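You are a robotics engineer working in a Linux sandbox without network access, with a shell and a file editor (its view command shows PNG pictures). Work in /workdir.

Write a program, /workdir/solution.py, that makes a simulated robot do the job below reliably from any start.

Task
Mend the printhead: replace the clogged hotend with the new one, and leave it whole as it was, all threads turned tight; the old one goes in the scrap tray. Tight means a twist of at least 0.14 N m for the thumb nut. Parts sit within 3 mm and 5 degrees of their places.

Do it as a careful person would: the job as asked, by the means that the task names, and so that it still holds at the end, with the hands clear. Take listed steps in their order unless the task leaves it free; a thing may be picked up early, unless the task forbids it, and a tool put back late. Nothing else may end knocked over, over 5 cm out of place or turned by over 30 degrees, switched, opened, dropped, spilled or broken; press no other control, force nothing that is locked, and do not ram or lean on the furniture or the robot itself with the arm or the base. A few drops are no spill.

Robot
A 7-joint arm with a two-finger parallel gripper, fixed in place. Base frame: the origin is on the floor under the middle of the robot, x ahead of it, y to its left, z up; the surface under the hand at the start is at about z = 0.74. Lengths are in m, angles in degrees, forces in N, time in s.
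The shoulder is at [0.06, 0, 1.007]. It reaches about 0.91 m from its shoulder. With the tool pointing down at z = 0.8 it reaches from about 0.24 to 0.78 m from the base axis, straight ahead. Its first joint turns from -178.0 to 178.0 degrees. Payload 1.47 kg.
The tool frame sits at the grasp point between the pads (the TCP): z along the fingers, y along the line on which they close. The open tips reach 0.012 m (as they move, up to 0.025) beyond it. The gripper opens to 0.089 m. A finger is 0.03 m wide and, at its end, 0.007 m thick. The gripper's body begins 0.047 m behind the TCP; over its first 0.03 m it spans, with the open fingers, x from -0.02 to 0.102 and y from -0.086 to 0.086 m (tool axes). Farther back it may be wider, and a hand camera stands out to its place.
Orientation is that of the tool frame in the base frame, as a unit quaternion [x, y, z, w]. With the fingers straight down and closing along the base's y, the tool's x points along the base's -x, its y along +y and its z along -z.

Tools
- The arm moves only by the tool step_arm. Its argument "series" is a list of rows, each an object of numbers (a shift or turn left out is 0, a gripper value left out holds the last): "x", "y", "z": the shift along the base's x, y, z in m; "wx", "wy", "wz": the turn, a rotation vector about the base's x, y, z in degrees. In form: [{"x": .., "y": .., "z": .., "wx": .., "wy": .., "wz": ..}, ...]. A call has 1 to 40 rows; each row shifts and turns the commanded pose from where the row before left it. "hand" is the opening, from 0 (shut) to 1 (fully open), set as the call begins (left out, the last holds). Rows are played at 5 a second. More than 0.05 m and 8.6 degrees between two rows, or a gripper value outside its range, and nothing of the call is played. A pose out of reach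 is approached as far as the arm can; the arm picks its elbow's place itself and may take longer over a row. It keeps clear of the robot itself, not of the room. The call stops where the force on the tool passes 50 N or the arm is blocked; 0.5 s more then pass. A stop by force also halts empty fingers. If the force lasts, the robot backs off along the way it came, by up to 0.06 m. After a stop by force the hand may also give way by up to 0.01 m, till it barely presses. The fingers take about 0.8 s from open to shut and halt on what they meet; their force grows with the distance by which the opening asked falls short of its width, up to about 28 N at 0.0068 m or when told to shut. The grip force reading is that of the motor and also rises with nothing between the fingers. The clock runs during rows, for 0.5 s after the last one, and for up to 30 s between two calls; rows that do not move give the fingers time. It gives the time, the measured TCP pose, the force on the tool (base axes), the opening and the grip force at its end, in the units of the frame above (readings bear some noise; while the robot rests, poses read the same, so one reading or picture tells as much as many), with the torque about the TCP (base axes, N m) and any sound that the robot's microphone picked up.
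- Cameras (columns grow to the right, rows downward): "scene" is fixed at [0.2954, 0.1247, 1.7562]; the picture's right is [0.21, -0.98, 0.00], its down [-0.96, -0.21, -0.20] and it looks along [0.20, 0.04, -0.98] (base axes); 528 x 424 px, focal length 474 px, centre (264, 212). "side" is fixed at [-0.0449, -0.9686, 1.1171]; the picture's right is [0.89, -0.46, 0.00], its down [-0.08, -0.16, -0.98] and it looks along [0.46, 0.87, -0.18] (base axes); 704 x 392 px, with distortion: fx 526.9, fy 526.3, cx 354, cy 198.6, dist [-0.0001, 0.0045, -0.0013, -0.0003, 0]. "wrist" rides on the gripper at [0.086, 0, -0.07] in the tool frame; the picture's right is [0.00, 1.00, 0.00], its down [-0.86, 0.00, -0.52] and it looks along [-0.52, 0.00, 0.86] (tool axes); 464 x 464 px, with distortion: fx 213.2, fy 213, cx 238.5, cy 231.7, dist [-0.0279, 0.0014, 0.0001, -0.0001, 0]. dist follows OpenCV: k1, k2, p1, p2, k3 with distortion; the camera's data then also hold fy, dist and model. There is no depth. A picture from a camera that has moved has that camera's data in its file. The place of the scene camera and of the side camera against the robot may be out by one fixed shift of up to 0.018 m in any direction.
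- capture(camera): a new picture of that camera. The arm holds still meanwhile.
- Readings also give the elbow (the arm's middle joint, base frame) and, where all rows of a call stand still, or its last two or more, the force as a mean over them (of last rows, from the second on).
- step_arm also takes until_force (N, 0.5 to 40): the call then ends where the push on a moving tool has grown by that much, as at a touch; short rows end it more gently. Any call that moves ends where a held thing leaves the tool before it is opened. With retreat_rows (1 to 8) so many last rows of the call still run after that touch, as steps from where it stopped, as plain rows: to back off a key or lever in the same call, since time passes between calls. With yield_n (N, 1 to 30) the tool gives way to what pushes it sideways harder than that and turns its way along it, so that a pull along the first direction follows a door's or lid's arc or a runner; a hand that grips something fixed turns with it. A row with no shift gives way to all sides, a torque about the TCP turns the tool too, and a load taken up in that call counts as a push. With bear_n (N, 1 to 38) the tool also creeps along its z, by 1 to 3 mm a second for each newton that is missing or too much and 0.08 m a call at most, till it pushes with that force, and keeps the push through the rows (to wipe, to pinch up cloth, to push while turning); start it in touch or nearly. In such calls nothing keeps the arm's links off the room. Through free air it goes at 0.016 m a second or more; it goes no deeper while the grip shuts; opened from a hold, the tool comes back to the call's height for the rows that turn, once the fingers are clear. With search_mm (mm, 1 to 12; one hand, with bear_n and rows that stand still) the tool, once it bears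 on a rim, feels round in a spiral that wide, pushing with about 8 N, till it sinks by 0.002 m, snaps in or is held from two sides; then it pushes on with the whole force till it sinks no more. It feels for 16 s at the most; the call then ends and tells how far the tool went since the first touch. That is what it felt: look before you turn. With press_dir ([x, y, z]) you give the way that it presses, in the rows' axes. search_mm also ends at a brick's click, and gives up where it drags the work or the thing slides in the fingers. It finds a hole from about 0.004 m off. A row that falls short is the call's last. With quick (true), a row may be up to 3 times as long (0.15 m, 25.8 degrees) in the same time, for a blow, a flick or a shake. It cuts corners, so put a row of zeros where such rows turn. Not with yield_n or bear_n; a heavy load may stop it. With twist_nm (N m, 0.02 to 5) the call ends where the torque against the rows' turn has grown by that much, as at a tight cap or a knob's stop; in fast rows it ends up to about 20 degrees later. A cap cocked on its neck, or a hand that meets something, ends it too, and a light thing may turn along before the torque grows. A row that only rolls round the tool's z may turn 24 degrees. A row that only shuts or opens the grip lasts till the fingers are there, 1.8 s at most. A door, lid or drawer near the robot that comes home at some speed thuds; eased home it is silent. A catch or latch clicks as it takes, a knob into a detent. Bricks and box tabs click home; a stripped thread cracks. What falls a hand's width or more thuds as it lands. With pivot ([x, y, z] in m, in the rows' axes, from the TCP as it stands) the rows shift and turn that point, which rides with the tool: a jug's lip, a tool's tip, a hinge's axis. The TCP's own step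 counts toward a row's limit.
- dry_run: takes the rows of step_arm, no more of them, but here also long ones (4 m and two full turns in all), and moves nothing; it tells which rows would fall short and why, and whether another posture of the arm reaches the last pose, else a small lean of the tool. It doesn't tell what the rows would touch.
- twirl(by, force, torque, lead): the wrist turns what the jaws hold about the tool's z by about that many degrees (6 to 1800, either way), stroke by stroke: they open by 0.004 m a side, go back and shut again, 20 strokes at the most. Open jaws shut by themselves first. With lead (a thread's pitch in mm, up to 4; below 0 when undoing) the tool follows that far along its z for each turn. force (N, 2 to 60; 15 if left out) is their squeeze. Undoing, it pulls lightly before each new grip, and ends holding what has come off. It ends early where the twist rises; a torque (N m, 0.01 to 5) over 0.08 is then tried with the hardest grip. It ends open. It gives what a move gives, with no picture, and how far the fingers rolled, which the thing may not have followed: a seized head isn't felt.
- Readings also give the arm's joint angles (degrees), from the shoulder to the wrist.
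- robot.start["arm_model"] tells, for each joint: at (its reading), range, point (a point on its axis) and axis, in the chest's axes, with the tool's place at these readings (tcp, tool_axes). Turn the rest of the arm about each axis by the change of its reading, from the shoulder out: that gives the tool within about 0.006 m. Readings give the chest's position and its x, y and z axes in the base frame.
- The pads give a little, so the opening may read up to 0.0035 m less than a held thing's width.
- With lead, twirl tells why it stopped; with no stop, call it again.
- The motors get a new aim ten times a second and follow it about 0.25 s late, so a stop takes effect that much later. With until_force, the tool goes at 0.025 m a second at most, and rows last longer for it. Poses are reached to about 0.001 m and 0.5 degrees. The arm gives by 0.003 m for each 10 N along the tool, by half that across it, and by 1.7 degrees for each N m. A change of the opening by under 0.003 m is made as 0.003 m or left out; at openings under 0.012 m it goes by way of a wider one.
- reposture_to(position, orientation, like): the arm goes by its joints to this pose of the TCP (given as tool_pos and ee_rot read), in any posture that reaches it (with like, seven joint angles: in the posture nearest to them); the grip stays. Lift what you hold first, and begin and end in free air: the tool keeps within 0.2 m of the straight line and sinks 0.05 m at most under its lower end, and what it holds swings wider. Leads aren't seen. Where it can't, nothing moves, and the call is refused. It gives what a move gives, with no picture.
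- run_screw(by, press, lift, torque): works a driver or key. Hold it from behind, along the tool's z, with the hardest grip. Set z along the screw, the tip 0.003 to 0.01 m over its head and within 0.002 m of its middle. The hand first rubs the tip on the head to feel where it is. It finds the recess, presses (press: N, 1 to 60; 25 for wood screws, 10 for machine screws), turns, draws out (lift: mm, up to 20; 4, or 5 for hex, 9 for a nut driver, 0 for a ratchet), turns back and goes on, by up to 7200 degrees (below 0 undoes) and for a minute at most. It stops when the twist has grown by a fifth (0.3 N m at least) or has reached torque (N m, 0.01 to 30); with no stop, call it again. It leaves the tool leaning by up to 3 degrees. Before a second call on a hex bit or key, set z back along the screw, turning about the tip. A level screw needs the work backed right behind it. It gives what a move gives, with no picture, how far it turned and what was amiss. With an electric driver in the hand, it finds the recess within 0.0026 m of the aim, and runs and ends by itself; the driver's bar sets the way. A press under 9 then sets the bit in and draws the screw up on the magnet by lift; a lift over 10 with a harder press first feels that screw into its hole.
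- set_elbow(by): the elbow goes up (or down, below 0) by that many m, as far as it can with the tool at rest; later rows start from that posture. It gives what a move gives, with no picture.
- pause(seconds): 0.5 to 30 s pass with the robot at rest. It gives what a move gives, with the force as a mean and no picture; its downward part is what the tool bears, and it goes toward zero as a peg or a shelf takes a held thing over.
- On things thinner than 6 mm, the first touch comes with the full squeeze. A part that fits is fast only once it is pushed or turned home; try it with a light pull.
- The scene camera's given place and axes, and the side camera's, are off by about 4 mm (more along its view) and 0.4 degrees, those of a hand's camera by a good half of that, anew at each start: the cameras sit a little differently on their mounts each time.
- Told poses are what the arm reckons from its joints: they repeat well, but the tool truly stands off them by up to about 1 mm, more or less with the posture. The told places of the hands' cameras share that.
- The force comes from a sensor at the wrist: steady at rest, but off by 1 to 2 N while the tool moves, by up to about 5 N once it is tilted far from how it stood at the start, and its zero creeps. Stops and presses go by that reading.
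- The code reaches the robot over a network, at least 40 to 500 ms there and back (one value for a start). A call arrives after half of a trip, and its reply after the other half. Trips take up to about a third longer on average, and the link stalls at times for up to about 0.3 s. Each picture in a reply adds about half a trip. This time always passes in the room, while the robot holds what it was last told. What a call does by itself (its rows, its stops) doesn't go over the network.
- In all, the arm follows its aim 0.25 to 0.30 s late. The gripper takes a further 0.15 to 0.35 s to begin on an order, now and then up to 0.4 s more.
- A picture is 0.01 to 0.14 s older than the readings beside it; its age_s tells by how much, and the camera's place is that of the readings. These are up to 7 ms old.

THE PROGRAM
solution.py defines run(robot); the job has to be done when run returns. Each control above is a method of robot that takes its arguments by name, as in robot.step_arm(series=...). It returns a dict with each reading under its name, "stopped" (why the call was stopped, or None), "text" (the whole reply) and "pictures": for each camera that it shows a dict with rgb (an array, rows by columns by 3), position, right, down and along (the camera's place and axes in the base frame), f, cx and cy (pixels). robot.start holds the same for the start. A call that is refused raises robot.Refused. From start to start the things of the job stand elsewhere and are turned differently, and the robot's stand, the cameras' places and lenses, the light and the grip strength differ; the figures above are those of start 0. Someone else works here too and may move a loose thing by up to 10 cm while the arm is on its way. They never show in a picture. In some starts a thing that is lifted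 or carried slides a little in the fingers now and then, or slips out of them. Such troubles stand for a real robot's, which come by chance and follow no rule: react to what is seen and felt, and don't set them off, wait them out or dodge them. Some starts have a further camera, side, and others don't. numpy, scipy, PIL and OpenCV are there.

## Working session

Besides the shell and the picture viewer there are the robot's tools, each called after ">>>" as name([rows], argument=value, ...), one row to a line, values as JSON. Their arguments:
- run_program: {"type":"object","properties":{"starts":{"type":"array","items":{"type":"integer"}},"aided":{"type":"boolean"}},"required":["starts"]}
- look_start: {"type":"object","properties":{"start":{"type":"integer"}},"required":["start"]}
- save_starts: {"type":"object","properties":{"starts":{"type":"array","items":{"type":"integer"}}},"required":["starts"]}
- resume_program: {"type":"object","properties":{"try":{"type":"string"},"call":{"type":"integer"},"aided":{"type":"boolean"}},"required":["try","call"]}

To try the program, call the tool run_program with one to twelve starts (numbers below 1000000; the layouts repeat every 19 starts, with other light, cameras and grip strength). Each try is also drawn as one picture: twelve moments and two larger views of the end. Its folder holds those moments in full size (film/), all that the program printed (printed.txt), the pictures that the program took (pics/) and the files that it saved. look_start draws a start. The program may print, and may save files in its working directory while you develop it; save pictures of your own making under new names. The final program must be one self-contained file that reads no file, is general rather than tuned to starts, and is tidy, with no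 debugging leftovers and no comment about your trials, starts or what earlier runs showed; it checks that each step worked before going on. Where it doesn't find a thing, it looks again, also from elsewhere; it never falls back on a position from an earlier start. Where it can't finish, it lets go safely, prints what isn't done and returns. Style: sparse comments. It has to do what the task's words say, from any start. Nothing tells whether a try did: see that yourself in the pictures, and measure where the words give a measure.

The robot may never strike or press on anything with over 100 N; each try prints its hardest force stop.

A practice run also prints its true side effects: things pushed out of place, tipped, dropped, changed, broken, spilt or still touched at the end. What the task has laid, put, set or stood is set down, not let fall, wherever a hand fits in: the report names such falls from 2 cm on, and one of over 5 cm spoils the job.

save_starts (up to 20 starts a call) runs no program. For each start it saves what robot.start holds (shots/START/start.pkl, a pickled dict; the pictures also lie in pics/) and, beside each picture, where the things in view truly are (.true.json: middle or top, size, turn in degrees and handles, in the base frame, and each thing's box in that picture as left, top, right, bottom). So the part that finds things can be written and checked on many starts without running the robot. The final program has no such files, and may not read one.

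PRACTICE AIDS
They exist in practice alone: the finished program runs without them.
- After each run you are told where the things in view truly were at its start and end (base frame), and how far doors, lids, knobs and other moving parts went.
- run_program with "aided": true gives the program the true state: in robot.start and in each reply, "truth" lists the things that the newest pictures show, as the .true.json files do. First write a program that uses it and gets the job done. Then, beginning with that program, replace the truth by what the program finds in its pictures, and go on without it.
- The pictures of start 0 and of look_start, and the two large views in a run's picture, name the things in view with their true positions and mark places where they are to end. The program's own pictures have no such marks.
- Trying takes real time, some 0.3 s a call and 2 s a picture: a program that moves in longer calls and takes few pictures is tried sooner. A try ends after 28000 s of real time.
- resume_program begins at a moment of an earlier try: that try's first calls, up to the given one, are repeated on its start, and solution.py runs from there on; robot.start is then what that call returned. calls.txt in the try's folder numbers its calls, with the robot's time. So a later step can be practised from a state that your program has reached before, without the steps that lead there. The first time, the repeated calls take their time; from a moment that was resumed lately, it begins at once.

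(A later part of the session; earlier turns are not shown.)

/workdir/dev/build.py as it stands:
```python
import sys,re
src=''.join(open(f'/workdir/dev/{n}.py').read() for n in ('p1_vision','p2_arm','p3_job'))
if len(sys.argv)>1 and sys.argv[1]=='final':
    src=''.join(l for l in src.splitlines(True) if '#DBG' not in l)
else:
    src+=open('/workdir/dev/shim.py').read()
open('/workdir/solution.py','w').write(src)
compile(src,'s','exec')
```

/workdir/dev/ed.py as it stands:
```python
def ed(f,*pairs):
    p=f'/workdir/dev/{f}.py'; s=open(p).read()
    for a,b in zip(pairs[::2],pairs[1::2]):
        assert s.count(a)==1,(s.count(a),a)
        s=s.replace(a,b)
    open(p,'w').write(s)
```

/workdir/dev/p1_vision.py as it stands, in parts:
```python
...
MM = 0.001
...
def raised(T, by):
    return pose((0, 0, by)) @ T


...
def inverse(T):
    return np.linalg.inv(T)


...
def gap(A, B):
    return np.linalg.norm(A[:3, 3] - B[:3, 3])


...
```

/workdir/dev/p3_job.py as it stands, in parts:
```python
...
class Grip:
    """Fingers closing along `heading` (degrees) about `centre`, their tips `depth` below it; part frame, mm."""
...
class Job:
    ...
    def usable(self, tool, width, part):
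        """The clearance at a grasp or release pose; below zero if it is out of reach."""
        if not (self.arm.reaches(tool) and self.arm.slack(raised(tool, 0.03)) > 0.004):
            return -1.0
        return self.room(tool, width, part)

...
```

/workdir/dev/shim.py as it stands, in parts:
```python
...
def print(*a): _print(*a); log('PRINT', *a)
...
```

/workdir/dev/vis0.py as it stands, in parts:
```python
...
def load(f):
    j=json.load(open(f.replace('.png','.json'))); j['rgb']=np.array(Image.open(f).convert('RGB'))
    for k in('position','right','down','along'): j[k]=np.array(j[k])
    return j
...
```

```bash
cd /workdir/dev && cat p3_job.py
```

```text
# ---------------------------------------------------------------- parts and grips

class Grip:
    """Fingers closing along `heading` (degrees) about `centre`, their tips `depth` below it; part frame, mm."""

    def __init__(self, heading, width, depth, centre=(0, 0, 0), cost=0.0, offsets=(0,), leans=(0,)):
        self.frame = pose(MM * np.array(centre), heading - 90) @ DOWN
        self.width, self.depth, self.cost = width * MM, depth * MM, cost
        self.offsets, self.leans = offsets, leans

    def choices(self):
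        """(cost, tool pose in the part's frame) for each way of taking this grip."""
        for flip, offset, lean in itertools.product((0, 180), self.offsets, self.leans):
            tips = pose((offset * MM, 0, self.depth - tip_reach(self.width)))
            yield self.cost + abs(offset) / 5 + abs(lean) / 4, self.frame @ spin(Z, flip) @ spin(Y, lean) @ tips


class Part:
    """`home` is its middle in the printhead's frame, `entry` how far above that it first meets its seat (mm)."""

    def __init__(self, name, model, home, entry, grips, yaws=(0,)):
        self.name, self.model, self.grips, self.yaws = name, model, grips, yaws
        self.home, self.entry = pose(MM * np.array(home)), entry * MM
        self.pose = None
        self.seated = False


def hotend_grips():
    offsets, leans = (0, -4, 4, -8, 8, -11, 11), (0, -7, 7, -14, 14)
    return [Grip(0, 48.4, 1.6, (11.2, 0, 0), 0, offsets, leans),
            Grip(0, 48.4, 4.0, (11.2, 0, 0), 1, offsets, leans),
            Grip(90, 22, 1.0, (21.5, 0, 0), 3),
            Grip(90, 22, 4.0, (0, 0, 0), 3, (0, -8, 8, -16, 16), (0, -7, 7, -14, 14, -21, 21))]


# ---------------------------------------------------------------- the job

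CAMERA_OFFSET = 0.086
HOVER = 0.05
TRIES = 6


class Job:
    def __init__(self, robot):
        self.robot, self.arm = robot, Arm(robot)
        self.cover = Part('cover', COVER, (0, 0, 51.7), 36, [Grip(0, 46, -3, offsets=(0, -10, 10))])
        self.nut = Part('thumb nut', NUT, (0, 26, 61), 8, [Grip(a, 19.8, 4.8) for a in range(0, 180, 30)], range(0, 360, 30))
        self.bar = Part('clamp bar', BAR, (0, 0, 50), 16, [Grip(0, 14, 2.4, offsets=(0, -5, 5, -18, 18))], (0, 180))
        self.old = Part('clogged hotend', HOTEND, (0, 0, 38), 6, hotend_grips())
        self.new = Part('new hotend', HOTEND, (0, 0, 38), 6, hotend_grips())
        self.tray = Part('scrap tray', TRAY, (0, 0, 0), 0, [])
        self.parts = [self.cover, self.nut, self.bar, self.old, self.new, self.tray]
        self.table, self.head, self.leaflet, self.white = 0.74, None, None, None
        self.holding, self.held, self.grip_width = None, None, None

    # ---- what stands where

    def things(self, *without):
        """All that is known to stand on the table, as (model, pose)."""
        fixed = ([(HEAD, self.head)] if self.head is not None else []) + ([self.leaflet] if self.leaflet else [])
        return fixed + [(p.model, p.pose) for p in self.parts
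                        if p.pose is not None and p is not self.holding and p not in without]

    def carried(self, tool):
        return [(self.holding.model, tool @ self.held)] if self.holding else []

    def room(self, tool, width, *without, load=()):
        """The hand's clearance at this pose."""
        return clearance([(hand_model(width), tool), *load], [(TABLE, pose((0, 0, self.table))), *self.things(*without)])

    def set_head(self, T):
        self.head = T
        for part in self.parts:
            if part.seated:
                part.pose = T @ part.home

    # ---- getting about

    def go(self, *targets, **options):
        """A move through free air, which must not lose what the hand holds."""
        stopped = self.arm.move(*targets, **options)
        self.check_hold()
        if stopped:
            raise Mishap(f'a move was stopped: {stopped}')

    def check_hold(self):
        if self.holding and self.arm.width < self.grip_width - 4 * MM:
            part, self.holding = self.holding, None
            part.pose, part.seated = self.arm.tool @ self.held, False
            raise Mishap(f'the {part.name} slipped out of the fingers')

    def travel(self, target):
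        """Up, across and down, no higher than the things in the way ask."""
        arm = self.arm
        start = arm.tool
        aside = arm.upright((start[:3, 3] + target[:3, 3]) / 2 * (0.8, 0.8, 1), arm.twist(target))
        for stops in ([start, target], [start, aside, target]):
            for z in max(start[2, 3], target[2, 3]) + np.arange(0, 0.2, 0.012):
                level = [raised(T, z - T[2, 3]) for T in stops]
                path = [T for A, B in zip(level, level[1:]) for T in arm.line(A, B, 0.015, 12)]
                if all(arm.slack(T) > 0.003 and self.room(T, arm.width, load=self.carried(T)) > 0.008 for T in path[::-1]):
                    corners = [T for T in level if gap(T, start) > MM or T is not level[0]]
                    return self.go(*corners, *([target] if gap(level[-1], target) > MM else []),
                                   step=0.025 if self.holding else 0.04, rest=2)
        raise Mishap('there is no clear way')

    def look_at(self, point, height, twist=0.0, behind=0.0, side=0.0):
        """A picture with the TCP that high above the table and the camera that far behind and beside the point."""
        arm = self.arm
        for lift, inward in itertools.product((0, 0.03, 0.06, 0.1), (0, 0.03, 0.07, 0.12, 0.2, 0.3)):
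            spot = np.array([*point[:2], self.table + height + lift])
            spot[:2] *= max(1 - inward / np.hypot(*spot[:2]), 0.36 / np.hypot(*spot[:2]))
            tool = arm.upright(spot, twist) @ pose((behind - CAMERA_OFFSET, side, 0))
            if arm.reaches(tool) and self.room(tool, arm.width, load=self.carried(tool)) > 0.015:
                self.travel(tool)
                return arm.picture()
        raise Mishap('there is no room to look from')

    # ---- finding the printhead

    def overviews(self):
        """Pictures of the whole table, from the fixed camera and from the hand's."""
        arm = self.arm
        middle = arm.heading(self.head[:3, 3]) if self.head is not None else 15
        for k, turn in enumerate((0, 35, -35, 70, -70)):
            point = carry(pose(arm.shoulder, middle + turn), (0.33 if k == 0 else 0.4, 0, 0))
            point[2] = self.table + 0.25
            self.travel(arm.upright(point, 150 if turn < 0 else -150))
            yield arm.picture()
            yield arm.picture('scene')
            self.travel(arm.upright(point * (1.3, 1.3, 1)))
            yield arm.picture()

    def find_head(self):
        start = self.robot.start['pictures']
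        first = [Picture(start['scene']), Picture(start['wrist'], [(hand_model(self.arm.width, whole=False), self.arm.tool)])]
        self.arm.unfold()
        for picture in itertools.chain(first, self.overviews()):
            for score, T in find(picture, HEAD, self.table, count=16)[:1]:
                log('head', score, T[:3, 3], yaw_of(T)) #DBG
                if score > 0.42 and self.survey(T):
                    return
        raise Trouble('the printhead was not found')

    def survey(self, guess):
        """Fit the printhead's pose and the camera's mount together, from pictures all round it."""
        arm, middle = self.arm, carry(guess, (-0.02, 0, 0))
        self.table = guess[2, 3] if self.head is not None else self.table
        pictures = [self.look_at(middle, 0.2, -145, 0.07)]
        found = find(pictures[0], HEAD, self.table, count=16)
        if not found or found[0][0] < 0.45:
            return False
        guess = found[0][1]
        for twist, height, behind in ((-70, 0.13, 0.06), (85, 0.2, 0.07), (0, 0.12, 0.07)):
            pictures.append(self.look_at(middle, height, twist, behind))

        def solve(T, height):
            def state(q):
                return nudged(T, [*q[6:9], 0, 0, q[9]]), nudged(np.eye(4), q[:6])

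            spread = [0.003] * 3 + [0.007] * 3 + [0.01, 0.01, height, 0.03]
            q, support = fit(pictures, HEAD, state, spread, [(COVER, T @ self.cover.home)], (8, 6, 6, 4, 3, 2, 2))
            log('survey', np.round(q[:3] * 1e3, 2), np.round(np.degrees(q[3:6]), 2), np.round(state(q)[0][:3, 3] * 1e3, 2), yaw_of(state(q)[0]), support) #DBG
            return *state(q), support

        head, arm.mount, support = solve(guess, 0.005)
        if support < 0.6:
            return False
        self.white = pictures[-1].colour(carry(head, grid(MM * np.arange(-88, -46, 3.0), MM * np.arange(-39, -18, 3.0), 0.03)).reshape(-1, 3))
        self.leaflet = find_leaflet(pictures, head, self.white)
        log('leaflet', self.leaflet and (np.round((inverse(head) @ self.leaflet[1])[:3, 3] * 1e3), wrap(yaw_of(self.leaflet[1]) - yaw_of(head)), self.leaflet[0].boxes[0, 1, 0])) #DBG
        for part in (self.cover, self.nut, self.bar, self.old):
            part.seated = True
        self.set_head(head)
        self.table = head[2, 3]
        head, arm.mount, _ = solve(raised(head, self.touch_cover()), 0)
        self.set_head(head)
        self.table = head[2, 3]
        return True

    def over_cover(self, above):
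        """The tool pose that has the shut fingertips that far above the cover's place."""
        top = self.head @ self.cover.home @ pose((0, 0, 21.7 * MM + tip_reach(0) + above))
        return min((top @ pose(yaw=yaw) @ DOWN for yaw in (90, 270)), key=lambda T: abs(self.arm.twist(T)))

    def touch_cover(self):
        """How much higher the cover is felt than seen."""
        self.arm.set_opening(0)
        self.travel(self.over_cover(0.012))
        if not self.arm.feel(-0.024 * Z, 2.5, 0.001):
            raise Trouble('the cover is not where it was seen')
        error = self.arm.tool[2, 3] - self.over_cover(0)[2, 3]
        log('touch', error) #DBG
        self.go(self.over_cover(0.03))
        self.arm.set_opening(FULL_OPENING)
        return error

    def recheck_head(self, picture):
        """The arm's told poses err a little with its posture, so the printhead is measured anew near each step."""
        others = [(p.model, p.pose) for p in self.parts if p.seated and p is not self.holding] + self.carried(self.arm.tool)
        T, support = fit_pose([picture], HEAD, self.head, (1, 1, 0), (0, 0, 0.2), others, reaches=(4, 3, 2, 2))
        log('  head', np.round((T - self.head)[:3, 3] * 1e3, 2), round(wrap(yaw_of(T) - yaw_of(self.head)), 2), round(support, 2)) #DBG
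        if support > 0.6 and gap(T, self.head) < 3 * MM:
            self.set_head(T)

    # ---- finding loose things

    def is_it(self, part, picture, T):
        """Tell the part by its colour from what has the same shape."""
        def tint(x, y, z):
            r, g, b = np.log(picture.colour(carry(T, MM * grid(np.linspace(*x, 5), np.linspace(*y, 5), z).reshape(-1, 3))) / self.white)
            return r - g, r - b

        if part.model is HOTEND:
            log('    tint', tint((19, 27), (-6, 6), 6.5)) #DBG
            return (tint((19, 27), (-6, 6), 6.5)[1] > 0.2) == (part is self.old)
        if part is self.bar:
            return tint((-3, 3), (-18, 18), 4)[0] > 0.6
        if part is self.tray:
            return tint((-50, 50), (-35, 35), 4)[0] > 0.5
        return True

    def sightings(self, part, picture, least):
        """Poses of the part that suit the picture, best first."""
        others = [t for t in self.things(part) if t[0] is not HEAD and t[0] is not TRAY]
        found = find(picture, part.model, self.table, others)
        log('  seen', part.name, [(round(s, 2), np.round(T[:3, 3] * 1e3).tolist(), round(yaw_of(T))) for s, T in found[:3]]) #DBG
        return [T for score, T in found if score > least]

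    def guesses(self, part):
        if part.pose is not None:
            yield part.pose
            yield from self.sightings(part, self.look_at(part.pose[:3, 3], 0.24, behind=0.07), 0.55)[:2]
        for picture in itertools.chain([self.arm.picture('scene')], self.overviews()):
            yield from self.sightings(part, picture, 0.6)[:2]

    def locate(self, part):
        """Find the loose part and measure its pose from two sides."""
        if self.arm.opening < FULL_OPENING:
            self.arm.set_opening(FULL_OPENING)
        height = 0.15 if part is self.tray else 0.09
        for guess in self.guesses(part):
            first = self.look_at(guess[:3, 3], height, behind=0.03)
            for T in self.sightings(part, first, 0.55):
                if not self.is_it(part, first, T):
                    continue
                if part is self.cover and abs(wrap(yaw_of(T) - yaw_of(part.pose))) > 90:
                    T = T @ pose(yaw=180)
                part.pose = T
                side = 0.06 if self.head[:3, 3] @ self.arm.tool[:3, 1] < T[:3, 3] @ self.arm.tool[:3, 1] else -0.06
                pictures = [first, self.look_at(T[:3, 3], height, behind=0.03, side=side)]
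                T, support = self.measure(part, pictures, T)
                if support > 0.55:
                    part.pose = T
                    return
                break
        part.pose = None
        raise Trouble(f'the {part.name} was not found')

    def measure(self, part, pictures, T):
        others = self.things(part)
        free, support = fit_pose(pictures, part.model, T, (4, 4, 5), (8, 8, 8), others, reaches=(8, 6, 4, 3, 2, 2))
        level = pose(free[:3, 3], yaw_of(free))
        level = raised(level, self.table - part.model.lowest(level))
        level, level_support = fit_pose(pictures, part.model, level, (2, 2, 0.3), (0, 0, 3), others)
        log('  measured', part.name, np.round(free[:3, 3] * 1e3, 1), f'yaw {yaw_of(free):.1f} tilt {tilt_of(free):.1f} {support:.2f} | level', np.round(level[:3, 3] * 1e3, 1), f'{level_support:.2f}') #DBG
        if level_support > support - 0.08 and gap(level, free) < 2 * MM:
            return level, level_support
        return free, support

    # ---- picking up

    def usable(self, tool, width, part):
        """The clearance at a grasp or release pose; below zero if it is out of reach."""
        if not (self.arm.reaches(tool) and self.arm.slack(raised(tool, 0.03)) > 0.004):
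            return -1.0
        return self.room(tool, width, part)

    def plan_grasp(self, part, goals):
        """The best grip for the part as it lies: (tool pose in its frame, width, opening, sideways shift).

        A grip that also serves at one of the goals is preferred."""
        choices = [(cost + abs(self.arm.twist(part.pose @ G)) / 60, G, grip.width)
                   for grip in part.grips for cost, G in grip.choices()]
        best, plan = np.inf, None
        for cost, G, width in sorted(choices, key=lambda c: c[0]):
            if cost >= best:
                break
            if self.usable(part.pose @ G, width, part) < 0.2 * MM:
                continue
            if goals and max(self.usable(goal @ G, width + 6 * MM, part) for goal in goals) < 0.2 * MM:
                cost += 6
            for spare, shift in ((14, 0), (9, 0), (12, 3), (12, -3), (6, 0)):
                hand = [(hand_model(width + spare * MM), part.pose @ G @ pose((0, shift * MM, 0)))]
                free = clearance(hand, self.things(part)) / MM
                total = cost + (14 - spare) / 4 + abs(shift) / 3 + (0 if part.seated else max(0, 4 - free))
                if free > 0.2 and total < best:
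                    best, plan = total, (G, width, width + spare * MM, shift * MM)
        if plan is None:
            raise Mishap(f'there is no room to grip the {part.name}')
        log('  plan', part.name, round(best, 2), np.round(plan[0][:3, 3] * 1e3, 1), round(yaw_of(plan[0] @ DOWN)), round(tilt_of(plan[0] @ DOWN)), plan[1:]) #DBG
        return plan

    def grasp(self, part, goals):
        arm = self.arm
        if not part.seated:
            self.locate(part)
        G, width, opening, shift = self.plan_grasp(part, goals)
        approach = G @ pose((0, shift, 0))
        hover = part.pose @ approach @ pose((0, 0, -HOVER))
        self.travel(hover if arm.reaches(hover) else part.pose @ approach @ pose((0, 0, -0.03)))
        picture = arm.picture()
        if part.seated:
            self.recheck_head(picture)
        else:
            T, support = fit_pose([picture], part.model, part.pose, (1.5, 1.5, 0), (0, 0, 1.5), self.things(part), reaches=(4, 3, 2, 2))
            log('  hover', np.round((T - part.pose)[:3, 3] * 1e3, 2), round(angle(T, part.pose), 2), round(support, 2)) #DBG
            if support < 0.5 or gap(T, part.pose) > 4 * MM:
                raise Mishap(f'the {part.name} is no longer where it was')
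            part.pose = T
        arm.set_opening(opening)
        target = part.pose @ approach
        top = carry(part.pose, part.model.corners())[:, 2].max()
        above = target @ pose((0, 0, target[2, 3] - tip_reach(opening) - top - 4 * MM))
        self.go(above, step=0.01)
        arm.settle(above)
        if arm.move(target, step=0.003, turn=False, until_force=3) and gap(arm.tool, target) > 2 * MM:
            raise Mishap(f'a finger met something at the {part.name}')
        arm.set_opening(0)
        if abs(arm.width - width) > 3 * MM:
            raise Mishap(f'the grip on the {part.name} failed')
        error = carry(inverse(arm.tool), (part.pose @ G)[:3, 3])
        self.holding, self.held, self.grip_width = part, pose(error * (1, 0, 1)) @ inverse(G), arm.width

    def unscrew(self):
        arm = self.arm
        for _ in range(4):
            stopped = arm.read(self.robot.twirl(by=-1800, force=30, lead=-1.0))
            if 'come off' in (stopped or ''):
                arm.set_opening(0)
                self.check_hold()
                return
        self.holding = None
        raise Mishap('the thumb nut does not come off')

    def pick_up(self, part, goals):
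        self.grasp(part, goals)
        lift = 0.012
        if part.seated:
            lift = part.entry + 0.009
            if part is self.nut:
                self.unscrew()
                lift = 0.012
        part.seated = False
        self.go(raised(self.arm.tool, lift), step=0.004, turn=False)
        self.recheck_hold(self.arm.picture())

    def recheck_hold(self, picture):
        """Follow a part that has slid in the fingers."""
        part, tool = self.holding, self.arm.tool
        T, support = fit_pose([picture], part.model, tool @ self.held, (3, 0.2, 2), (0.3, 8, 0.3), axes=tool[:3, :3])
        seen = inverse(tool) @ T
        log('  hold', part.name, np.round((seen - self.held)[:3, 3] * 1e3, 2), np.round(turn_between(self.held, seen), 1), round(support, 2)) #DBG
        true_hold(self) #DBG
        if part is not self.nut and support > 0.5 and (gap(seen, self.held) > 3 * MM or angle(seen, self.held) > 6):
            self.held = seen

    # ---- setting down

    def plan_release(self, goals):
        """The first of the goals at which the hand has room as it holds the part; None if there is none."""
        for goal in goals:
            if self.usable(goal @ inverse(self.held), self.grip_width + 6 * MM, self.holding) > 0:
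                return goal

    def release(self):
        arm, part = self.arm, self.holding
        part.pose = arm.tool @ self.held
        spare = next((s for s in (14 * MM, 9 * MM) if self.room(arm.tool, self.grip_width + s) > 0), 6 * MM)
        self.holding = None
        arm.set_opening(self.grip_width + spare)
        self.go(arm.tool @ pose((0, 0, -HOVER * 0.7)), step=0.008, turn=False)

    def set_down(self, goal):
        arm = self.arm
        self.travel(raised(goal, 0.014) @ inverse(self.held))
        self.recheck_hold(arm.picture())
        touched = arm.feel(-0.022 * Z, 2.5)
        self.check_hold()
        if not touched or (arm.tool @ self.held)[2, 3] > goal[2, 3] + 0.008:
            self.go(raised(arm.tool, 0.02), step=0.01)
            raise Mishap(f'there is no level ground for the {self.holding.name}')
        self.release()

    def parking(self, part):
        """Poses for the part on plain, free table in front of the printhead; best first."""
        front = carry(self.head, (0, -0.16, 0))
        picture = self.look_at(front, 0.22, behind=0.08)
        points = carry(self.head, grid(np.arange(-0.3, 0.3, 0.003), np.arange(-0.36, -0.03, 0.003), 0))
        pixels, seen = picture.from_above(points)
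        view = cv2.GaussianBlur(np.log(sample(picture.rgb, pixels) + 12), (0, 0), 1)
        busy = cv2.morphologyEx(view, cv2.MORPH_GRADIENT, np.ones((3, 3))).max(2) > 0.15
        plain = 0.003 * cv2.distanceTransform(np.pad(seen & ~busy, 1).astype(np.uint8), cv2.DIST_L2, 5)[1:-1, 1:-1]
        radius = np.linalg.norm(part.model.corners()[:, :2], axis=1).max()
        spots = []
        for point, margin in zip(points[::5, ::5].reshape(-1, 3), plain[::5, ::5].ravel() - radius):
            T = pose(point, yaw_of(self.head))
            T = raised(T, self.table - part.model.lowest(T))
            if margin > 0 and np.hypot(*point[:2]) > 0.34:
                free = clearance([(part.model, T)], self.things(part))
                spots.append((gap(T, self.head) + 3 * max(0, 0.045 - free) + 2 * max(0, 0.02 - margin), T))
        if not spots:
            raise Mishap('there is no free spot on the table')
        return [T for _, T in sorted(spots, key=lambda s: s[0])]

    def park(self, spots):
        turned = [spot @ pose(yaw=yaw) for spot in spots[:5] for yaw in (0, 45, -45, 90, -90, 135, -135, 180)]
        goal = self.plan_release(sorted(turned, key=lambda T: abs(self.arm.twist(T @ inverse(self.held))) > 100))
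        if goal is None:
            raise Trouble(f'there is no room to set the {self.holding.name} down')
        self.set_down(goal)

    # ---- the steps

    def take_off(self, part):
        spots = self.parking(part)
        self.pick_up(part, spots[:1])
        self.park(spots)

    def in_tray(self):
        floor = self.tray.pose @ pose((0, 0, 0.012))
        return [floor @ pose(yaw=yaw) @ pose((-0.011, 0, 0)) for yaw in (0, 180, 90, 270)]

    def scrap(self, part):
        self.locate(self.tray)
        self.pick_up(part, self.in_tray())
        self.travel(raised(self.plan_release(self.in_tray()), 0.05) @ inverse(self.held))
        T, support = fit_pose([self.arm.picture()], TRAY, self.tray.pose, (4, 4, 0), (0, 0, 3), self.carried(self.arm.tool))
        log('  tray', np.round((T - self.tray.pose)[:3, 3] * 1e3, 1), support) #DBG
        self.set_down(self.plan_release(self.in_tray()))

    def places(self, part):
        return [self.head @ part.home @ pose(yaw=yaw) for yaw in part.yaws]

    def put_on(self, part):
        arm = self.arm
        spots = self.parking(part) if part is self.new else []
        self.pick_up(part, self.places(part))
        goal = self.plan_release(sorted(self.places(part), key=lambda T: abs(arm.twist(T @ inverse(self.held)))))
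        if goal is None:
            self.park(spots)
            raise Mishap(f'the {part.name} needs another grip')
        place = inverse(self.head) @ goal

        def aim(above):
            return raised(self.head @ place, above) @ inverse(self.held)

        def height():
            self.check_hold()
            log('  height', round((arm.tool - aim(0))[2, 3] * 1e3, 2), np.round((arm.tool - aim(0))[:2, 3] * 1e3, 2)) #DBG
            return (arm.tool - aim(0))[2, 3]

        self.travel(aim(part.entry + 0.011))
        picture = arm.picture()
        self.recheck_hold(picture)
        self.recheck_head(picture)
        self.go(aim(part.entry + 0.003), step=0.004)
        arm.settle(aim(part.entry + 0.003))
        arm.feel(-(part.entry + 0.006) * Z, 3, 0.0015)
        rest = {self.nut: 6.2 * MM, self.cover: 1.8 * MM}.get(part, 0)
        if height() > rest + 1.2 * MM:
            arm.play(STILL * 3, bear_n=6, search_mm=3)
        if height() > rest + 1.2 * MM:
            raise Trouble(f'the {part.name} does not go in')
        if part is self.cover:
            arm.play(STILL * 8, bear_n=24)
            height()
            self.go(raised(arm.tool, 0.006), step=0.003, turn=False)
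        if part is self.nut:
            self.holding = None
            for _ in range(3):
                stopped = arm.read(self.robot.twirl(by=1800, force=20, lead=1.0, torque=0.24))
                if 'torque' in (stopped or ''):
                    break
            arm.read(self.robot.twirl(by=120, force=30, lead=1.0, torque=0.27))
            height()
            self.go(raised(arm.tool, 0.035), step=0.008, turn=False)
        else:
            self.release()
        part.seated = True
        self.set_head(self.head)
        picture = arm.picture()
        self.recheck_head(picture)
        T, support = fit_pose([picture], part.model, self.head @ place, (2, 2, 2), (3, 3, 3), self.things(part))
        log('  check', part.name, np.round((inverse(self.head @ place) @ T)[:3, 3] * 1e3, 2), np.round(turn_between(self.head @ place, T), 1), round(support, 2)) #DBG

    def recover(self):
        arm = self.arm
        if self.holding:
            raise Trouble('no recovery yet')
        if arm.width < 0.01:
            arm.move(raised(arm.tool, 0.03), step=0.01, turn=False)
        else:
            arm.set_opening(arm.width + 0.008)
            arm.move(raised(arm.tool, 0.04), step=0.01, turn=False)

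    def attempt(self, step, part):
        for _ in range(TRIES):
            try:
                log('STEP', step.__name__, part.name) #DBG
                return step(part)
            except Mishap as mishap:
                print(f'Trying again: {mishap}.')
                self.recover()
        raise Trouble(f'the {part.name} could not be handled')

    def run(self):
        self.find_head()
        self.locate(self.new)
        for step, part in ((self.take_off, self.cover), (self.take_off, self.nut), (self.take_off, self.bar), (self.scrap, self.old),
                           (self.put_on, self.new), (self.put_on, self.bar), (self.put_on, self.nut), (self.put_on, self.cover)):
            self.attempt(step, part)
        self.travel(raised(self.arm.tool, 0.1))


def run(robot):
    try:
        Job(robot).run()
        print('The printhead is mended.')
    except Trouble as trouble:
        print(f'Not done: {trouble}.')
```

View /workdir/start0/pics/000_wrist.png

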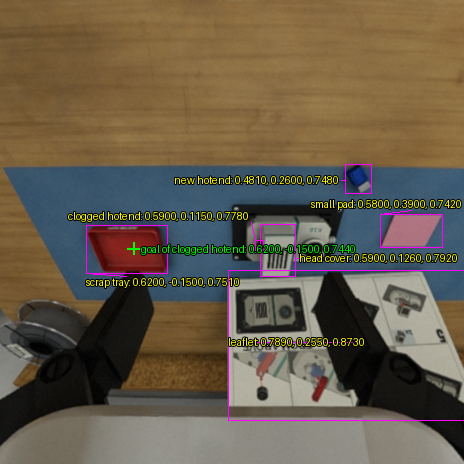

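```bash
cd /workdir && ls runs; ls runs/017_start1 runs/017_start1/pics | head -80; ls shots/4 shots/4/pics; cat shots/4/pics/000_wrist.true.json | head -120
```

```text
002_start0
003_start0
004_start0
005_start0
006_start0
007_start0
008_start0
009_start0
010_start0
011_start0
012_start0
013_start0
014_start0
015_start0
016_start0
017_start1
017_start10
017_start3
017_start5
017_start7
017_start8
runs/017_start1:
calls.txt
events.pkl
film
film.png
pics
printed.txt
solution.py

runs/017_start1/pics:
000_scene.json
000_scene.png
000_side.json
000_side.png
000_wrist.json
000_wrist.png
004_wrist.json
004_wrist.png
007_wrist.json
007_wrist.png
010_wrist.json
010_wrist.png
012_wrist.json
012_wrist.png
020_scene.json
020_scene.png
022_wrist.json
022_wrist.png
025_wrist.json
025_wrist.png
027_wrist.json
027_wrist.png
030_wrist.json
030_wrist.png
042_wrist.json
042_wrist.png
045_wrist.json
045_wrist.png
051_wrist.json
051_wrist.png
054_wrist.json
054_wrist.png
073_wrist.json
073_wrist.png
075_wrist.json
075_wrist.png
081_wrist.json
081_wrist.png
083_wrist.json
083_wrist.png
094_wrist.json
094_wrist.png
096_wrist.json
096_wrist.png
102_scene.json
102_scene.png
104_wrist.json
104_wrist.png
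106_wrist.json
106_wrist.png
108_wrist.json
108_wrist.png
111_wrist.json
111_wrist.png
113_wrist.json
113_wrist.png
115_wrist.json
115_wrist.png
126_wrist.json
126_wrist.png
128_wrist.json
128_wrist.png
130_wrist.json
130_wrist.png
136_wrist.json
136_wrist.png
139_wrist.json
139_wrist.png
141_wrist.json
141_wrist.png
shots/4:
pics
start.pkl

shots/4/pics:
000_scene.json
000_scene.png
000_scene.true.json
000_side.json
000_side.png
000_side.true.json
000_wrist.json
000_wrist.png
000_wrist.true.json
{"time_s": 0.0, "things": [{"name": "new hotend", "centre": [0.753, 0.209, 0.752], "size": [0.048, 0.022, 0.016], "yaw": -65.0, "tilt": 0, "foot_top_z": [0.744, 0.76], "box": [183, 317, 197, 321]}, {"name": "head cover", "centre": [0.69, 0.176, 0.792], "size": [0.046, 0.08, 0.043], "yaw": -90.0, "tilt": 0, "foot_top_z": [0.77, 0.813], "box": [158, 298, 183, 329]}, {"name": "clogged hotend", "centre": [0.69, 0.165, 0.778], "size": [0.048, 0.022, 0.016], "yaw": -90.0, "tilt": 0, "foot_top_z": [0.77, 0.786]}, {"name": "scrap tray", "top": [0.72, -0.1, 0.744], "size": [0.12, 0.09], "yaw": 90.0}]}
```

```bash
cd /workdir/dev && python3 - <<'E'
from ed import ed
ed('p3_job',
"""            for z in max(start[2, 3], target[2, 3]) + np.arange(0, 0.2, 0.012):
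""",
"""            low, high = sorted((start[2, 3], target[2, 3]))
            for z in (*np.arange(high, high + 0.2, 0.012), *np.arange(low, high, 0.03)[::-1]):
""",
"""        if level_support > support - 0.08 and gap(level, free) < 2 * MM:""",
"""        if level_support > support - 0.08 and gap(level, free) < 3.5 * MM:""",
"""    return [Grip(0, 48.4, 1.6, (11.2, 0, 0), 0, offsets, leans),
            Grip(0, 48.4, 4.0, (11.2, 0, 0), 1, offsets, leans),""",
"""    return [Grip(0, 48.4, 1.6, (11.2, 0, 0), 1, offsets, leans),
            Grip(0, 48.4, 4.0, (11.2, 0, 0), 0, offsets, leans),""",
"""        rest = {self.nut: 6.2 * MM, self.cover: 1.8 * MM}.get(part, 0)""",
"""        rest = {self.nut: 6.2 * MM, self.cover: 1.8 * MM, self.new: 2.2 * MM}.get(part, 0)""",
"""            if goals and max(self.usable(goal @ G, width + 6 * MM, part) for goal in goals) < 0.2 * MM:""",
"""            if goals and max(self.usable(raised(goal, 2.5 * MM) @ G, width + 6 * MM, part) for goal in goals) < 0.2 * MM:""",
"""            if self.usable(goal @ inverse(self.held), self.grip_width + 6 * MM, self.holding) > 0:""",
"""            if self.usable(raised(goal, 2.5 * MM) @ inverse(self.held), self.grip_width + 6 * MM, self.holding) > 0:""")
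E
python3 build.py; python3 - <<'E'
import json,glob
for s in range(19):
    d={}
    for f in glob.glob(f'/workdir/shots/{s}/pics/*.true.json'):
        for t in json.load(open(f))['things']: d[t['name']]=t
    h=d.get('new hotend'); print(s, h and (h['centre'],h['yaw'],h['tilt'],h['foot_top_z']), 'head',d['head cover']['centre'],d['head cover']['yaw'], [k for k in d if k not in('new hotend','head cover','clogged hotend','scrap tray','leaflet')])
E
```

```text
0 ([0.481, 0.26, 0.748], 40.0, 0, [0.74, 0.756]) head [0.59, 0.126, 0.792] -90.0 ['small pad']
1 ([0.631, 0.273, 0.748], 84.0, 0, [0.74, 0.756]) head [0.59, 0.026, 0.792] -90.0 ['small pad']
2 ([0.762, 0.105, 0.748], 133.0, 0, [0.74, 0.756]) head [0.64, -0.024, 0.792] -90.0 ['small pad']
3 ([0.641, 0.361, 0.748], 176.0, 0, [0.74, 0.756]) head [0.64, 0.176, 0.792] -90.0 []
4 ([0.753, 0.209, 0.752], -65.0, 0, [0.744, 0.76]) head [0.69, 0.176, 0.792] -90.0 []
5 ([0.714, 0.245, 0.748], 35.0, 0, [0.74, 0.756]) head [0.64, 0.076, 0.792] -90.0 []
6 ([0.65, 0.173, 0.752], -75.0, 0, [0.744, 0.76]) head [0.59, 0.176, 0.792] -90.0 []
7 ([0.495, 0.355, 0.748], -161.0, 0, [0.74, 0.756]) head [0.59, 0.226, 0.792] -90.0 []
8 ([0.572, 0.467, 0.748], 31.0, 0, [0.74, 0.756]) head [0.64, 0.126, 0.792] -90.0 []
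9 ([0.585, 0.275, 0.753], -132.0, 0, [0.745, 0.761]) head [0.59, 0.076, 0.792] -90.0 ['small pad']
10 ([0.702, 0.027, 0.748], 66.0, 0, [0.74, 0.756]) head [0.59, 0.126, 0.792] -90.0 []
11 ([0.533, 0.184, 0.752], -121.0, 0, [0.744, 0.76]) head [0.59, 0.076, 0.792] -90.0 ['small pad']
12 ([0.577, 0.302, 0.748], 75.0, 0, [0.74, 0.756]) head [0.64, 0.126, 0.792] -90.0 ['small pad']
13 ([0.673, 0.392, 0.748], -147.0, 0, [0.74, 0.756]) head [0.64, 0.226, 0.792] -90.0 ['small pad']
14 ([0.73, 0.191, 0.748], -65.0, 0, [0.74, 0.756]) head [0.64, 0.026, 0.792] -90.0 ['small pad']
15 ([0.181, 0.687, 0.748], -69.0, 0, [0.74, 0.756]) head [0.363, 0.612, 0.792] -45.0 []
16 ([0.653, 0.225, 0.748], 150.0, 0, [0.74, 0.756]) head [0.59, 0.076, 0.792] -90.0 ['small pad']
17 ([0.665, 0.229, 0.75], 69.0, 11, [0.738, 0.761]) head [0.59, 0.226, 0.792] -90.0 []
18 ([0.48, 0.126, 0.753], 74.0, 12, [0.74, 0.765]) head [0.59, 0.026, 0.792] -90.0 []
```

>>> run_program(starts=[2,3,4,5,6,9,11,12,13,15,17,18], aided=true)

```text
start 2: the program ran to its end; ended at 691 s after 218 calls; force stops 0; side effects: none; picture: runs/018_start2/film.png
truly, at the start (base frame, m): new hotend middle [0.762, 0.105, 0.748], turned 133.0 degrees; head cover middle [0.64, -0.024, 0.792], turned -90.0 degrees; clogged hotend middle [0.64, -0.035, 0.778], turned -90.0 degrees; scrap tray top [0.67, -0.3, 0.744], turned 90.0 degrees; small pad middle [0.63, 0.24, 0.742], turned -90.0 degrees
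truly, at the end (base frame, m): new hotend middle [0.64, -0.035, 0.778], turned -90.0 degrees; head cover middle [0.64, -0.024, 0.792], turned -90.0 degrees; clogged hotend middle [0.669, -0.3, 0.752], turned 90.0 degrees; scrap tray top [0.67, -0.3, 0.744], turned 90.0 degrees; leaflet middle [0.92, 0.031, 0.873], turned -94.0 degrees; small pad middle [0.63, 0.24, 0.742], turned -90.0 degrees; scrap tray middle [0.67, -0.3, 0.751], turned -90.0 degrees
The printhead is mended.

start 3: the program ran to its end; ended at 712 s after 222 calls; force stops 0; side effects: none; picture: runs/018_start3/film.png
truly, at the start (base frame, m): new hotend middle [0.641, 0.361, 0.748], turned 176.0 degrees; head cover middle [0.64, 0.176, 0.792], turned -90.0 degrees; clogged hotend middle [0.64, 0.165, 0.778], turned -90.0 degrees; scrap tray top [0.67, -0.1, 0.744], turned 90.0 degrees
truly, at the end (base frame, m): new hotend middle [0.64, 0.165, 0.778], turned -90.0 degrees; head cover middle [0.64, 0.176, 0.792], turned -90.0 degrees; clogged hotend middle [0.669, -0.1, 0.752], turned -90.0 degrees; scrap tray top [0.67, -0.1, 0.744], turned 90.0 degrees; leaflet middle [0.872, 0.238, 0.873], turned -83.0 degrees; small pad middle [0.63, 0.44, 0.742], turned -90.0 degrees; scrap tray middle [0.67, -0.1, 0.751], turned -90.0 degrees
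Trying again: there is no room to grip the thumb nut.
The printhead is mended.

start 4: the program ran to its end; ended at 174 s after 53 calls; force stops 0; side effects: none; picture: runs/018_start4/film.png
truly, at the start (base frame, m): new hotend middle [0.753, 0.209, 0.752], turned -65.0 degrees; head cover middle [0.69, 0.176, 0.792], turned -90.0 degrees; clogged hotend middle [0.69, 0.165, 0.778], turned -90.0 degrees; scrap tray top [0.72, -0.1, 0.744], turned 90.0 degrees
truly, at the end (base frame, m): new hotend middle [0.753, 0.209, 0.752], turned -65.0 degrees; head cover middle [0.69, 0.176, 0.792], turned -90.0 degrees; clogged hotend middle [0.69, 0.165, 0.778], turned -90.0 degrees; scrap tray top [0.72, -0.1, 0.744], turned 90.0 degrees
Not done: the new hotend was not found.

start 5: the program ran to its end; ended at 706 s after 220 calls; force stops 0; side effects: none; picture: runs/018_start5/film.png
truly, at the start (base frame, m): new hotend middle [0.714, 0.245, 0.748], turned 35.0 degrees; head cover middle [0.64, 0.076, 0.792], turned -90.0 degrees; clogged hotend middle [0.64, 0.065, 0.778], turned -90.0 degrees; scrap tray top [0.67, -0.2, 0.744], turned 90.0 degrees
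truly, at the end (base frame, m): new hotend middle [0.64, 0.065, 0.778], turned -90.0 degrees; head cover middle [0.64, 0.076, 0.792], turned -90.0 degrees; clogged hotend middle [0.672, -0.199, 0.752], turned -90.0 degrees; scrap tray top [0.67, -0.2, 0.744], turned 90.0 degrees; leaflet middle [0.899, 0.023, 0.873], turned -77.0 degrees; small pad middle [0.63, 0.34, 0.742], turned -90.0 degrees; scrap tray middle [0.67, -0.2, 0.751], turned -90.0 degrees
Trying again: there is no room to grip the thumb nut.
The printhead is mended.

start 6: the program ran to its end; ended at 126 s after 45 calls; force stops 0; side effects: none; picture: runs/018_start6/film.png
truly, at the start (base frame, m): new hotend middle [0.65, 0.173, 0.752], turned -75.0 degrees; head cover middle [0.59, 0.176, 0.792], turned -90.0 degrees; clogged hotend middle [0.59, 0.165, 0.778], turned -90.0 degrees; scrap tray top [0.62, -0.1, 0.744], turned 90.0 degrees; scrap tray middle [0.62, -0.1, 0.751], turned -90.0 degrees
truly, at the end (base frame, m): new hotend middle [0.65, 0.173, 0.752], turned -75.0 degrees; head cover middle [0.59, 0.176, 0.792], turned -90.0 degrees; clogged hotend middle [0.59, 0.165, 0.778], turned -90.0 degrees; scrap tray top [0.62, -0.1, 0.744], turned 90.0 degrees
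Not done: the new hotend was not found.

start 9: the program ran to its end; ended at 674 s after 220 calls; force stops 0; side effects: none; picture: runs/018_start9/film.png
truly, at the start (base frame, m): new hotend middle [0.585, 0.275, 0.753], turned -132.0 degrees; head cover middle [0.59, 0.076, 0.792], turned -90.0 degrees; clogged hotend middle [0.59, 0.065, 0.778], turned -90.0 degrees; scrap tray top [0.62, -0.2, 0.744], turned 90.0 degrees; small pad middle [0.574, 0.318, 0.742], turned -97.0 degrees
truly, at the end (base frame, m): new hotend middle [0.59, 0.065, 0.778], turned -89.0 degrees; head cover middle [0.59, 0.076, 0.792], turned -90.0 degrees; clogged hotend middle [0.62, -0.198, 0.752], turned -90.0 degrees; scrap tray top [0.62, -0.2, 0.744], turned 90.0 degrees; leaflet middle [0.828, -0.006, 0.873], turned -99.0 degrees; small pad middle [0.574, 0.318, 0.742], turned -96.0 degrees; scrap tray middle [0.62, -0.2, 0.751], turned -90.0 degrees
The printhead is mended.

start 11: the program ran to its end; ended at 491 s after 152 calls; force stops 0; side effects: ph new is still touched; ph bar is still touched; picture: runs/018_start11/film.png
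truly, at the start (base frame, m): new hotend middle [0.533, 0.184, 0.752], turned -121.0 degrees; head cover middle [0.59, 0.076, 0.792], turned -90.0 degrees; clogged hotend middle [0.59, 0.065, 0.778], turned -90.0 degrees; scrap tray top [0.62, -0.2, 0.744], turned 90.0 degrees; small pad middle [0.58, 0.34, 0.742], turned -90.0 degrees
truly, at the end (base frame, m): new hotend middle [0.594, 0.059, 0.782], turned -87.0 degrees; clamp bar middle [0.59, 0.076, 0.795], turned -89.0 degrees; thumb nut middle [0.531, -0.058, 0.747], turned 83.0 degrees; head cover middle [0.395, 0.074, 0.761], turned -90.0 degrees; clogged hotend middle [0.618, -0.198, 0.752], turned 90.0 degrees; scrap tray top [0.62, -0.2, 0.744], turned 90.0 degrees; leaflet middle [0.809, 0.081, 0.873], turned -97.0 degrees; small pad middle [0.58, 0.34, 0.742], turned -90.0 degrees; scrap tray middle [0.62, -0.2, 0.751], turned -90.0 degrees
Not done: the clamp bar does not go in.

start 12: the program ran to its end; ended at 684 s after 215 calls; force stops 0; side effects: none; picture: runs/018_start12/film.png
truly, at the start (base frame, m): new hotend middle [0.577, 0.302, 0.748], turned 75.0 degrees; head cover middle [0.64, 0.126, 0.792], turned -90.0 degrees; clogged hotend middle [0.64, 0.115, 0.778], turned -90.0 degrees; scrap tray top [0.67, -0.15, 0.744], turned 90.0 degrees; small pad middle [0.63, 0.39, 0.742], turned -90.0 degrees
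truly, at the end (base frame, m): new hotend middle [0.64, 0.115, 0.778], turned -90.0 degrees; head cover middle [0.64, 0.126, 0.792], turned -90.0 degrees; clogged hotend middle [0.672, -0.15, 0.752], turned -90.0 degrees; scrap tray top [0.67, -0.15, 0.744], turned 90.0 degrees; leaflet middle [0.874, 0.145, 0.873], turned -90.0 degrees; small pad middle [0.63, 0.39, 0.742], turned -90.0 degrees; scrap tray middle [0.67, -0.15, 0.751], turned -90.0 degrees
The printhead is mended.

start 13: the program ran to its end; ended at 725 s after 223 calls; force stops 0; side effects: none; picture: runs/018_start13/film.png
truly, at the start (base frame, m): new hotend middle [0.673, 0.392, 0.748], turned -147.0 degrees; head cover middle [0.64, 0.226, 0.792], turned -90.0 degrees; clogged hotend middle [0.64, 0.215, 0.778], turned -90.0 degrees; scrap tray top [0.67, -0.05, 0.744], turned 90.0 degrees; small pad middle [0.63, 0.49, 0.742], turned -90.0 degrees
truly, at the end (base frame, m): new hotend middle [0.64, 0.215, 0.778], turned -90.0 degrees; head cover middle [0.64, 0.226, 0.792], turned -90.0 degrees; clogged hotend middle [0.669, -0.05, 0.752], turned -90.0 degrees; scrap tray top [0.67, -0.05, 0.744], turned 90.0 degrees; leaflet middle [0.889, 0.287, 0.873], turned -79.0 degrees; small pad middle [0.63, 0.49, 0.742], turned -90.0 degrees; scrap tray middle [0.67, -0.05, 0.751], turned -90.0 degrees
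The printhead is mended.

start 15: the program ran to its end; ended at 693 s after 210 calls; force stops 0; side effects: none; picture: runs/018_start15/film.png
truly, at the start (base frame, m): new hotend middle [0.181, 0.687, 0.748], turned -69.0 degrees; head cover middle [0.363, 0.612, 0.792], turned -45.0 degrees; clogged hotend middle [0.371, 0.604, 0.778], turned -45.0 degrees; scrap tray top [0.58, 0.438, 0.744], turned 135.0 degrees; scrap tray middle [0.58, 0.438, 0.751], turned -45.0 degrees
truly, at the end (base frame, m): new hotend middle [0.371, 0.604, 0.778], turned -46.0 degrees; head cover middle [0.363, 0.612, 0.792], turned -45.0 degrees; clogged hotend middle [0.58, 0.437, 0.752], turned -45.0 degrees; scrap tray top [0.58, 0.438, 0.744], turned 135.0 degrees; leaflet middle [0.428, 0.837, 0.873], turned -44.0 degrees; small pad middle [0.17, 0.792, 0.742], turned -45.0 degrees; scrap tray middle [0.58, 0.438, 0.751], turned -45.0 degrees
The printhead is mended.

start 17: the program ran to its end; ended at 180 s after 53 calls; force stops 0; side effects: none; picture: runs/018_start17/film.png
truly, at the start (base frame, m): new hotend middle [0.665, 0.229, 0.75], turned 69.0 degrees; head cover middle [0.59, 0.226, 0.792], turned -90.0 degrees; clogged hotend middle [0.59, 0.215, 0.778], turned -90.0 degrees; scrap tray top [0.62, -0.05, 0.744], turned 90.0 degrees; scrap tray middle [0.62, -0.05, 0.751], turned -90.0 degrees
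truly, at the end (base frame, m): new hotend middle [0.665, 0.229, 0.75], turned 69.0 degrees; head cover middle [0.59, 0.226, 0.792], turned -90.0 degrees; clogged hotend middle [0.59, 0.215, 0.778], turned -90.0 degrees; scrap tray top [0.62, -0.05, 0.744], turned 90.0 degrees
Not done: the new hotend was not found.

start 18: the program ran to its end; ended at 694 s after 218 calls; force stops 0; side effects: none; picture: runs/018_start18/film.png
truly, at the start (base frame, m): new hotend middle [0.48, 0.126, 0.753], turned 74.0 degrees; head cover middle [0.59, 0.026, 0.792], turned -90.0 degrees; clogged hotend middle [0.59, 0.015, 0.778], turned -90.0 degrees; scrap tray top [0.62, -0.25, 0.744], turned 90.0 degrees; scrap tray middle [0.62, -0.25, 0.751], turned -90.0 degrees
truly, at the end (base frame, m): new hotend middle [0.59, 0.015, 0.778], turned -90.0 degrees; head cover middle [0.59, 0.026, 0.792], turned -90.0 degrees; clogged hotend middle [0.619, -0.249, 0.752], turned 90.0 degrees; scrap tray top [0.62, -0.25, 0.744], turned 90.0 degrees; small pad middle [0.479, 0.176, 0.742], turned -103.0 degrees; leaflet middle [0.891, 0.009, 0.873], turned -91.0 degrees; scrap tray middle [0.62, -0.25, 0.751], turned -90.0 degrees
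The printhead is mended.
```

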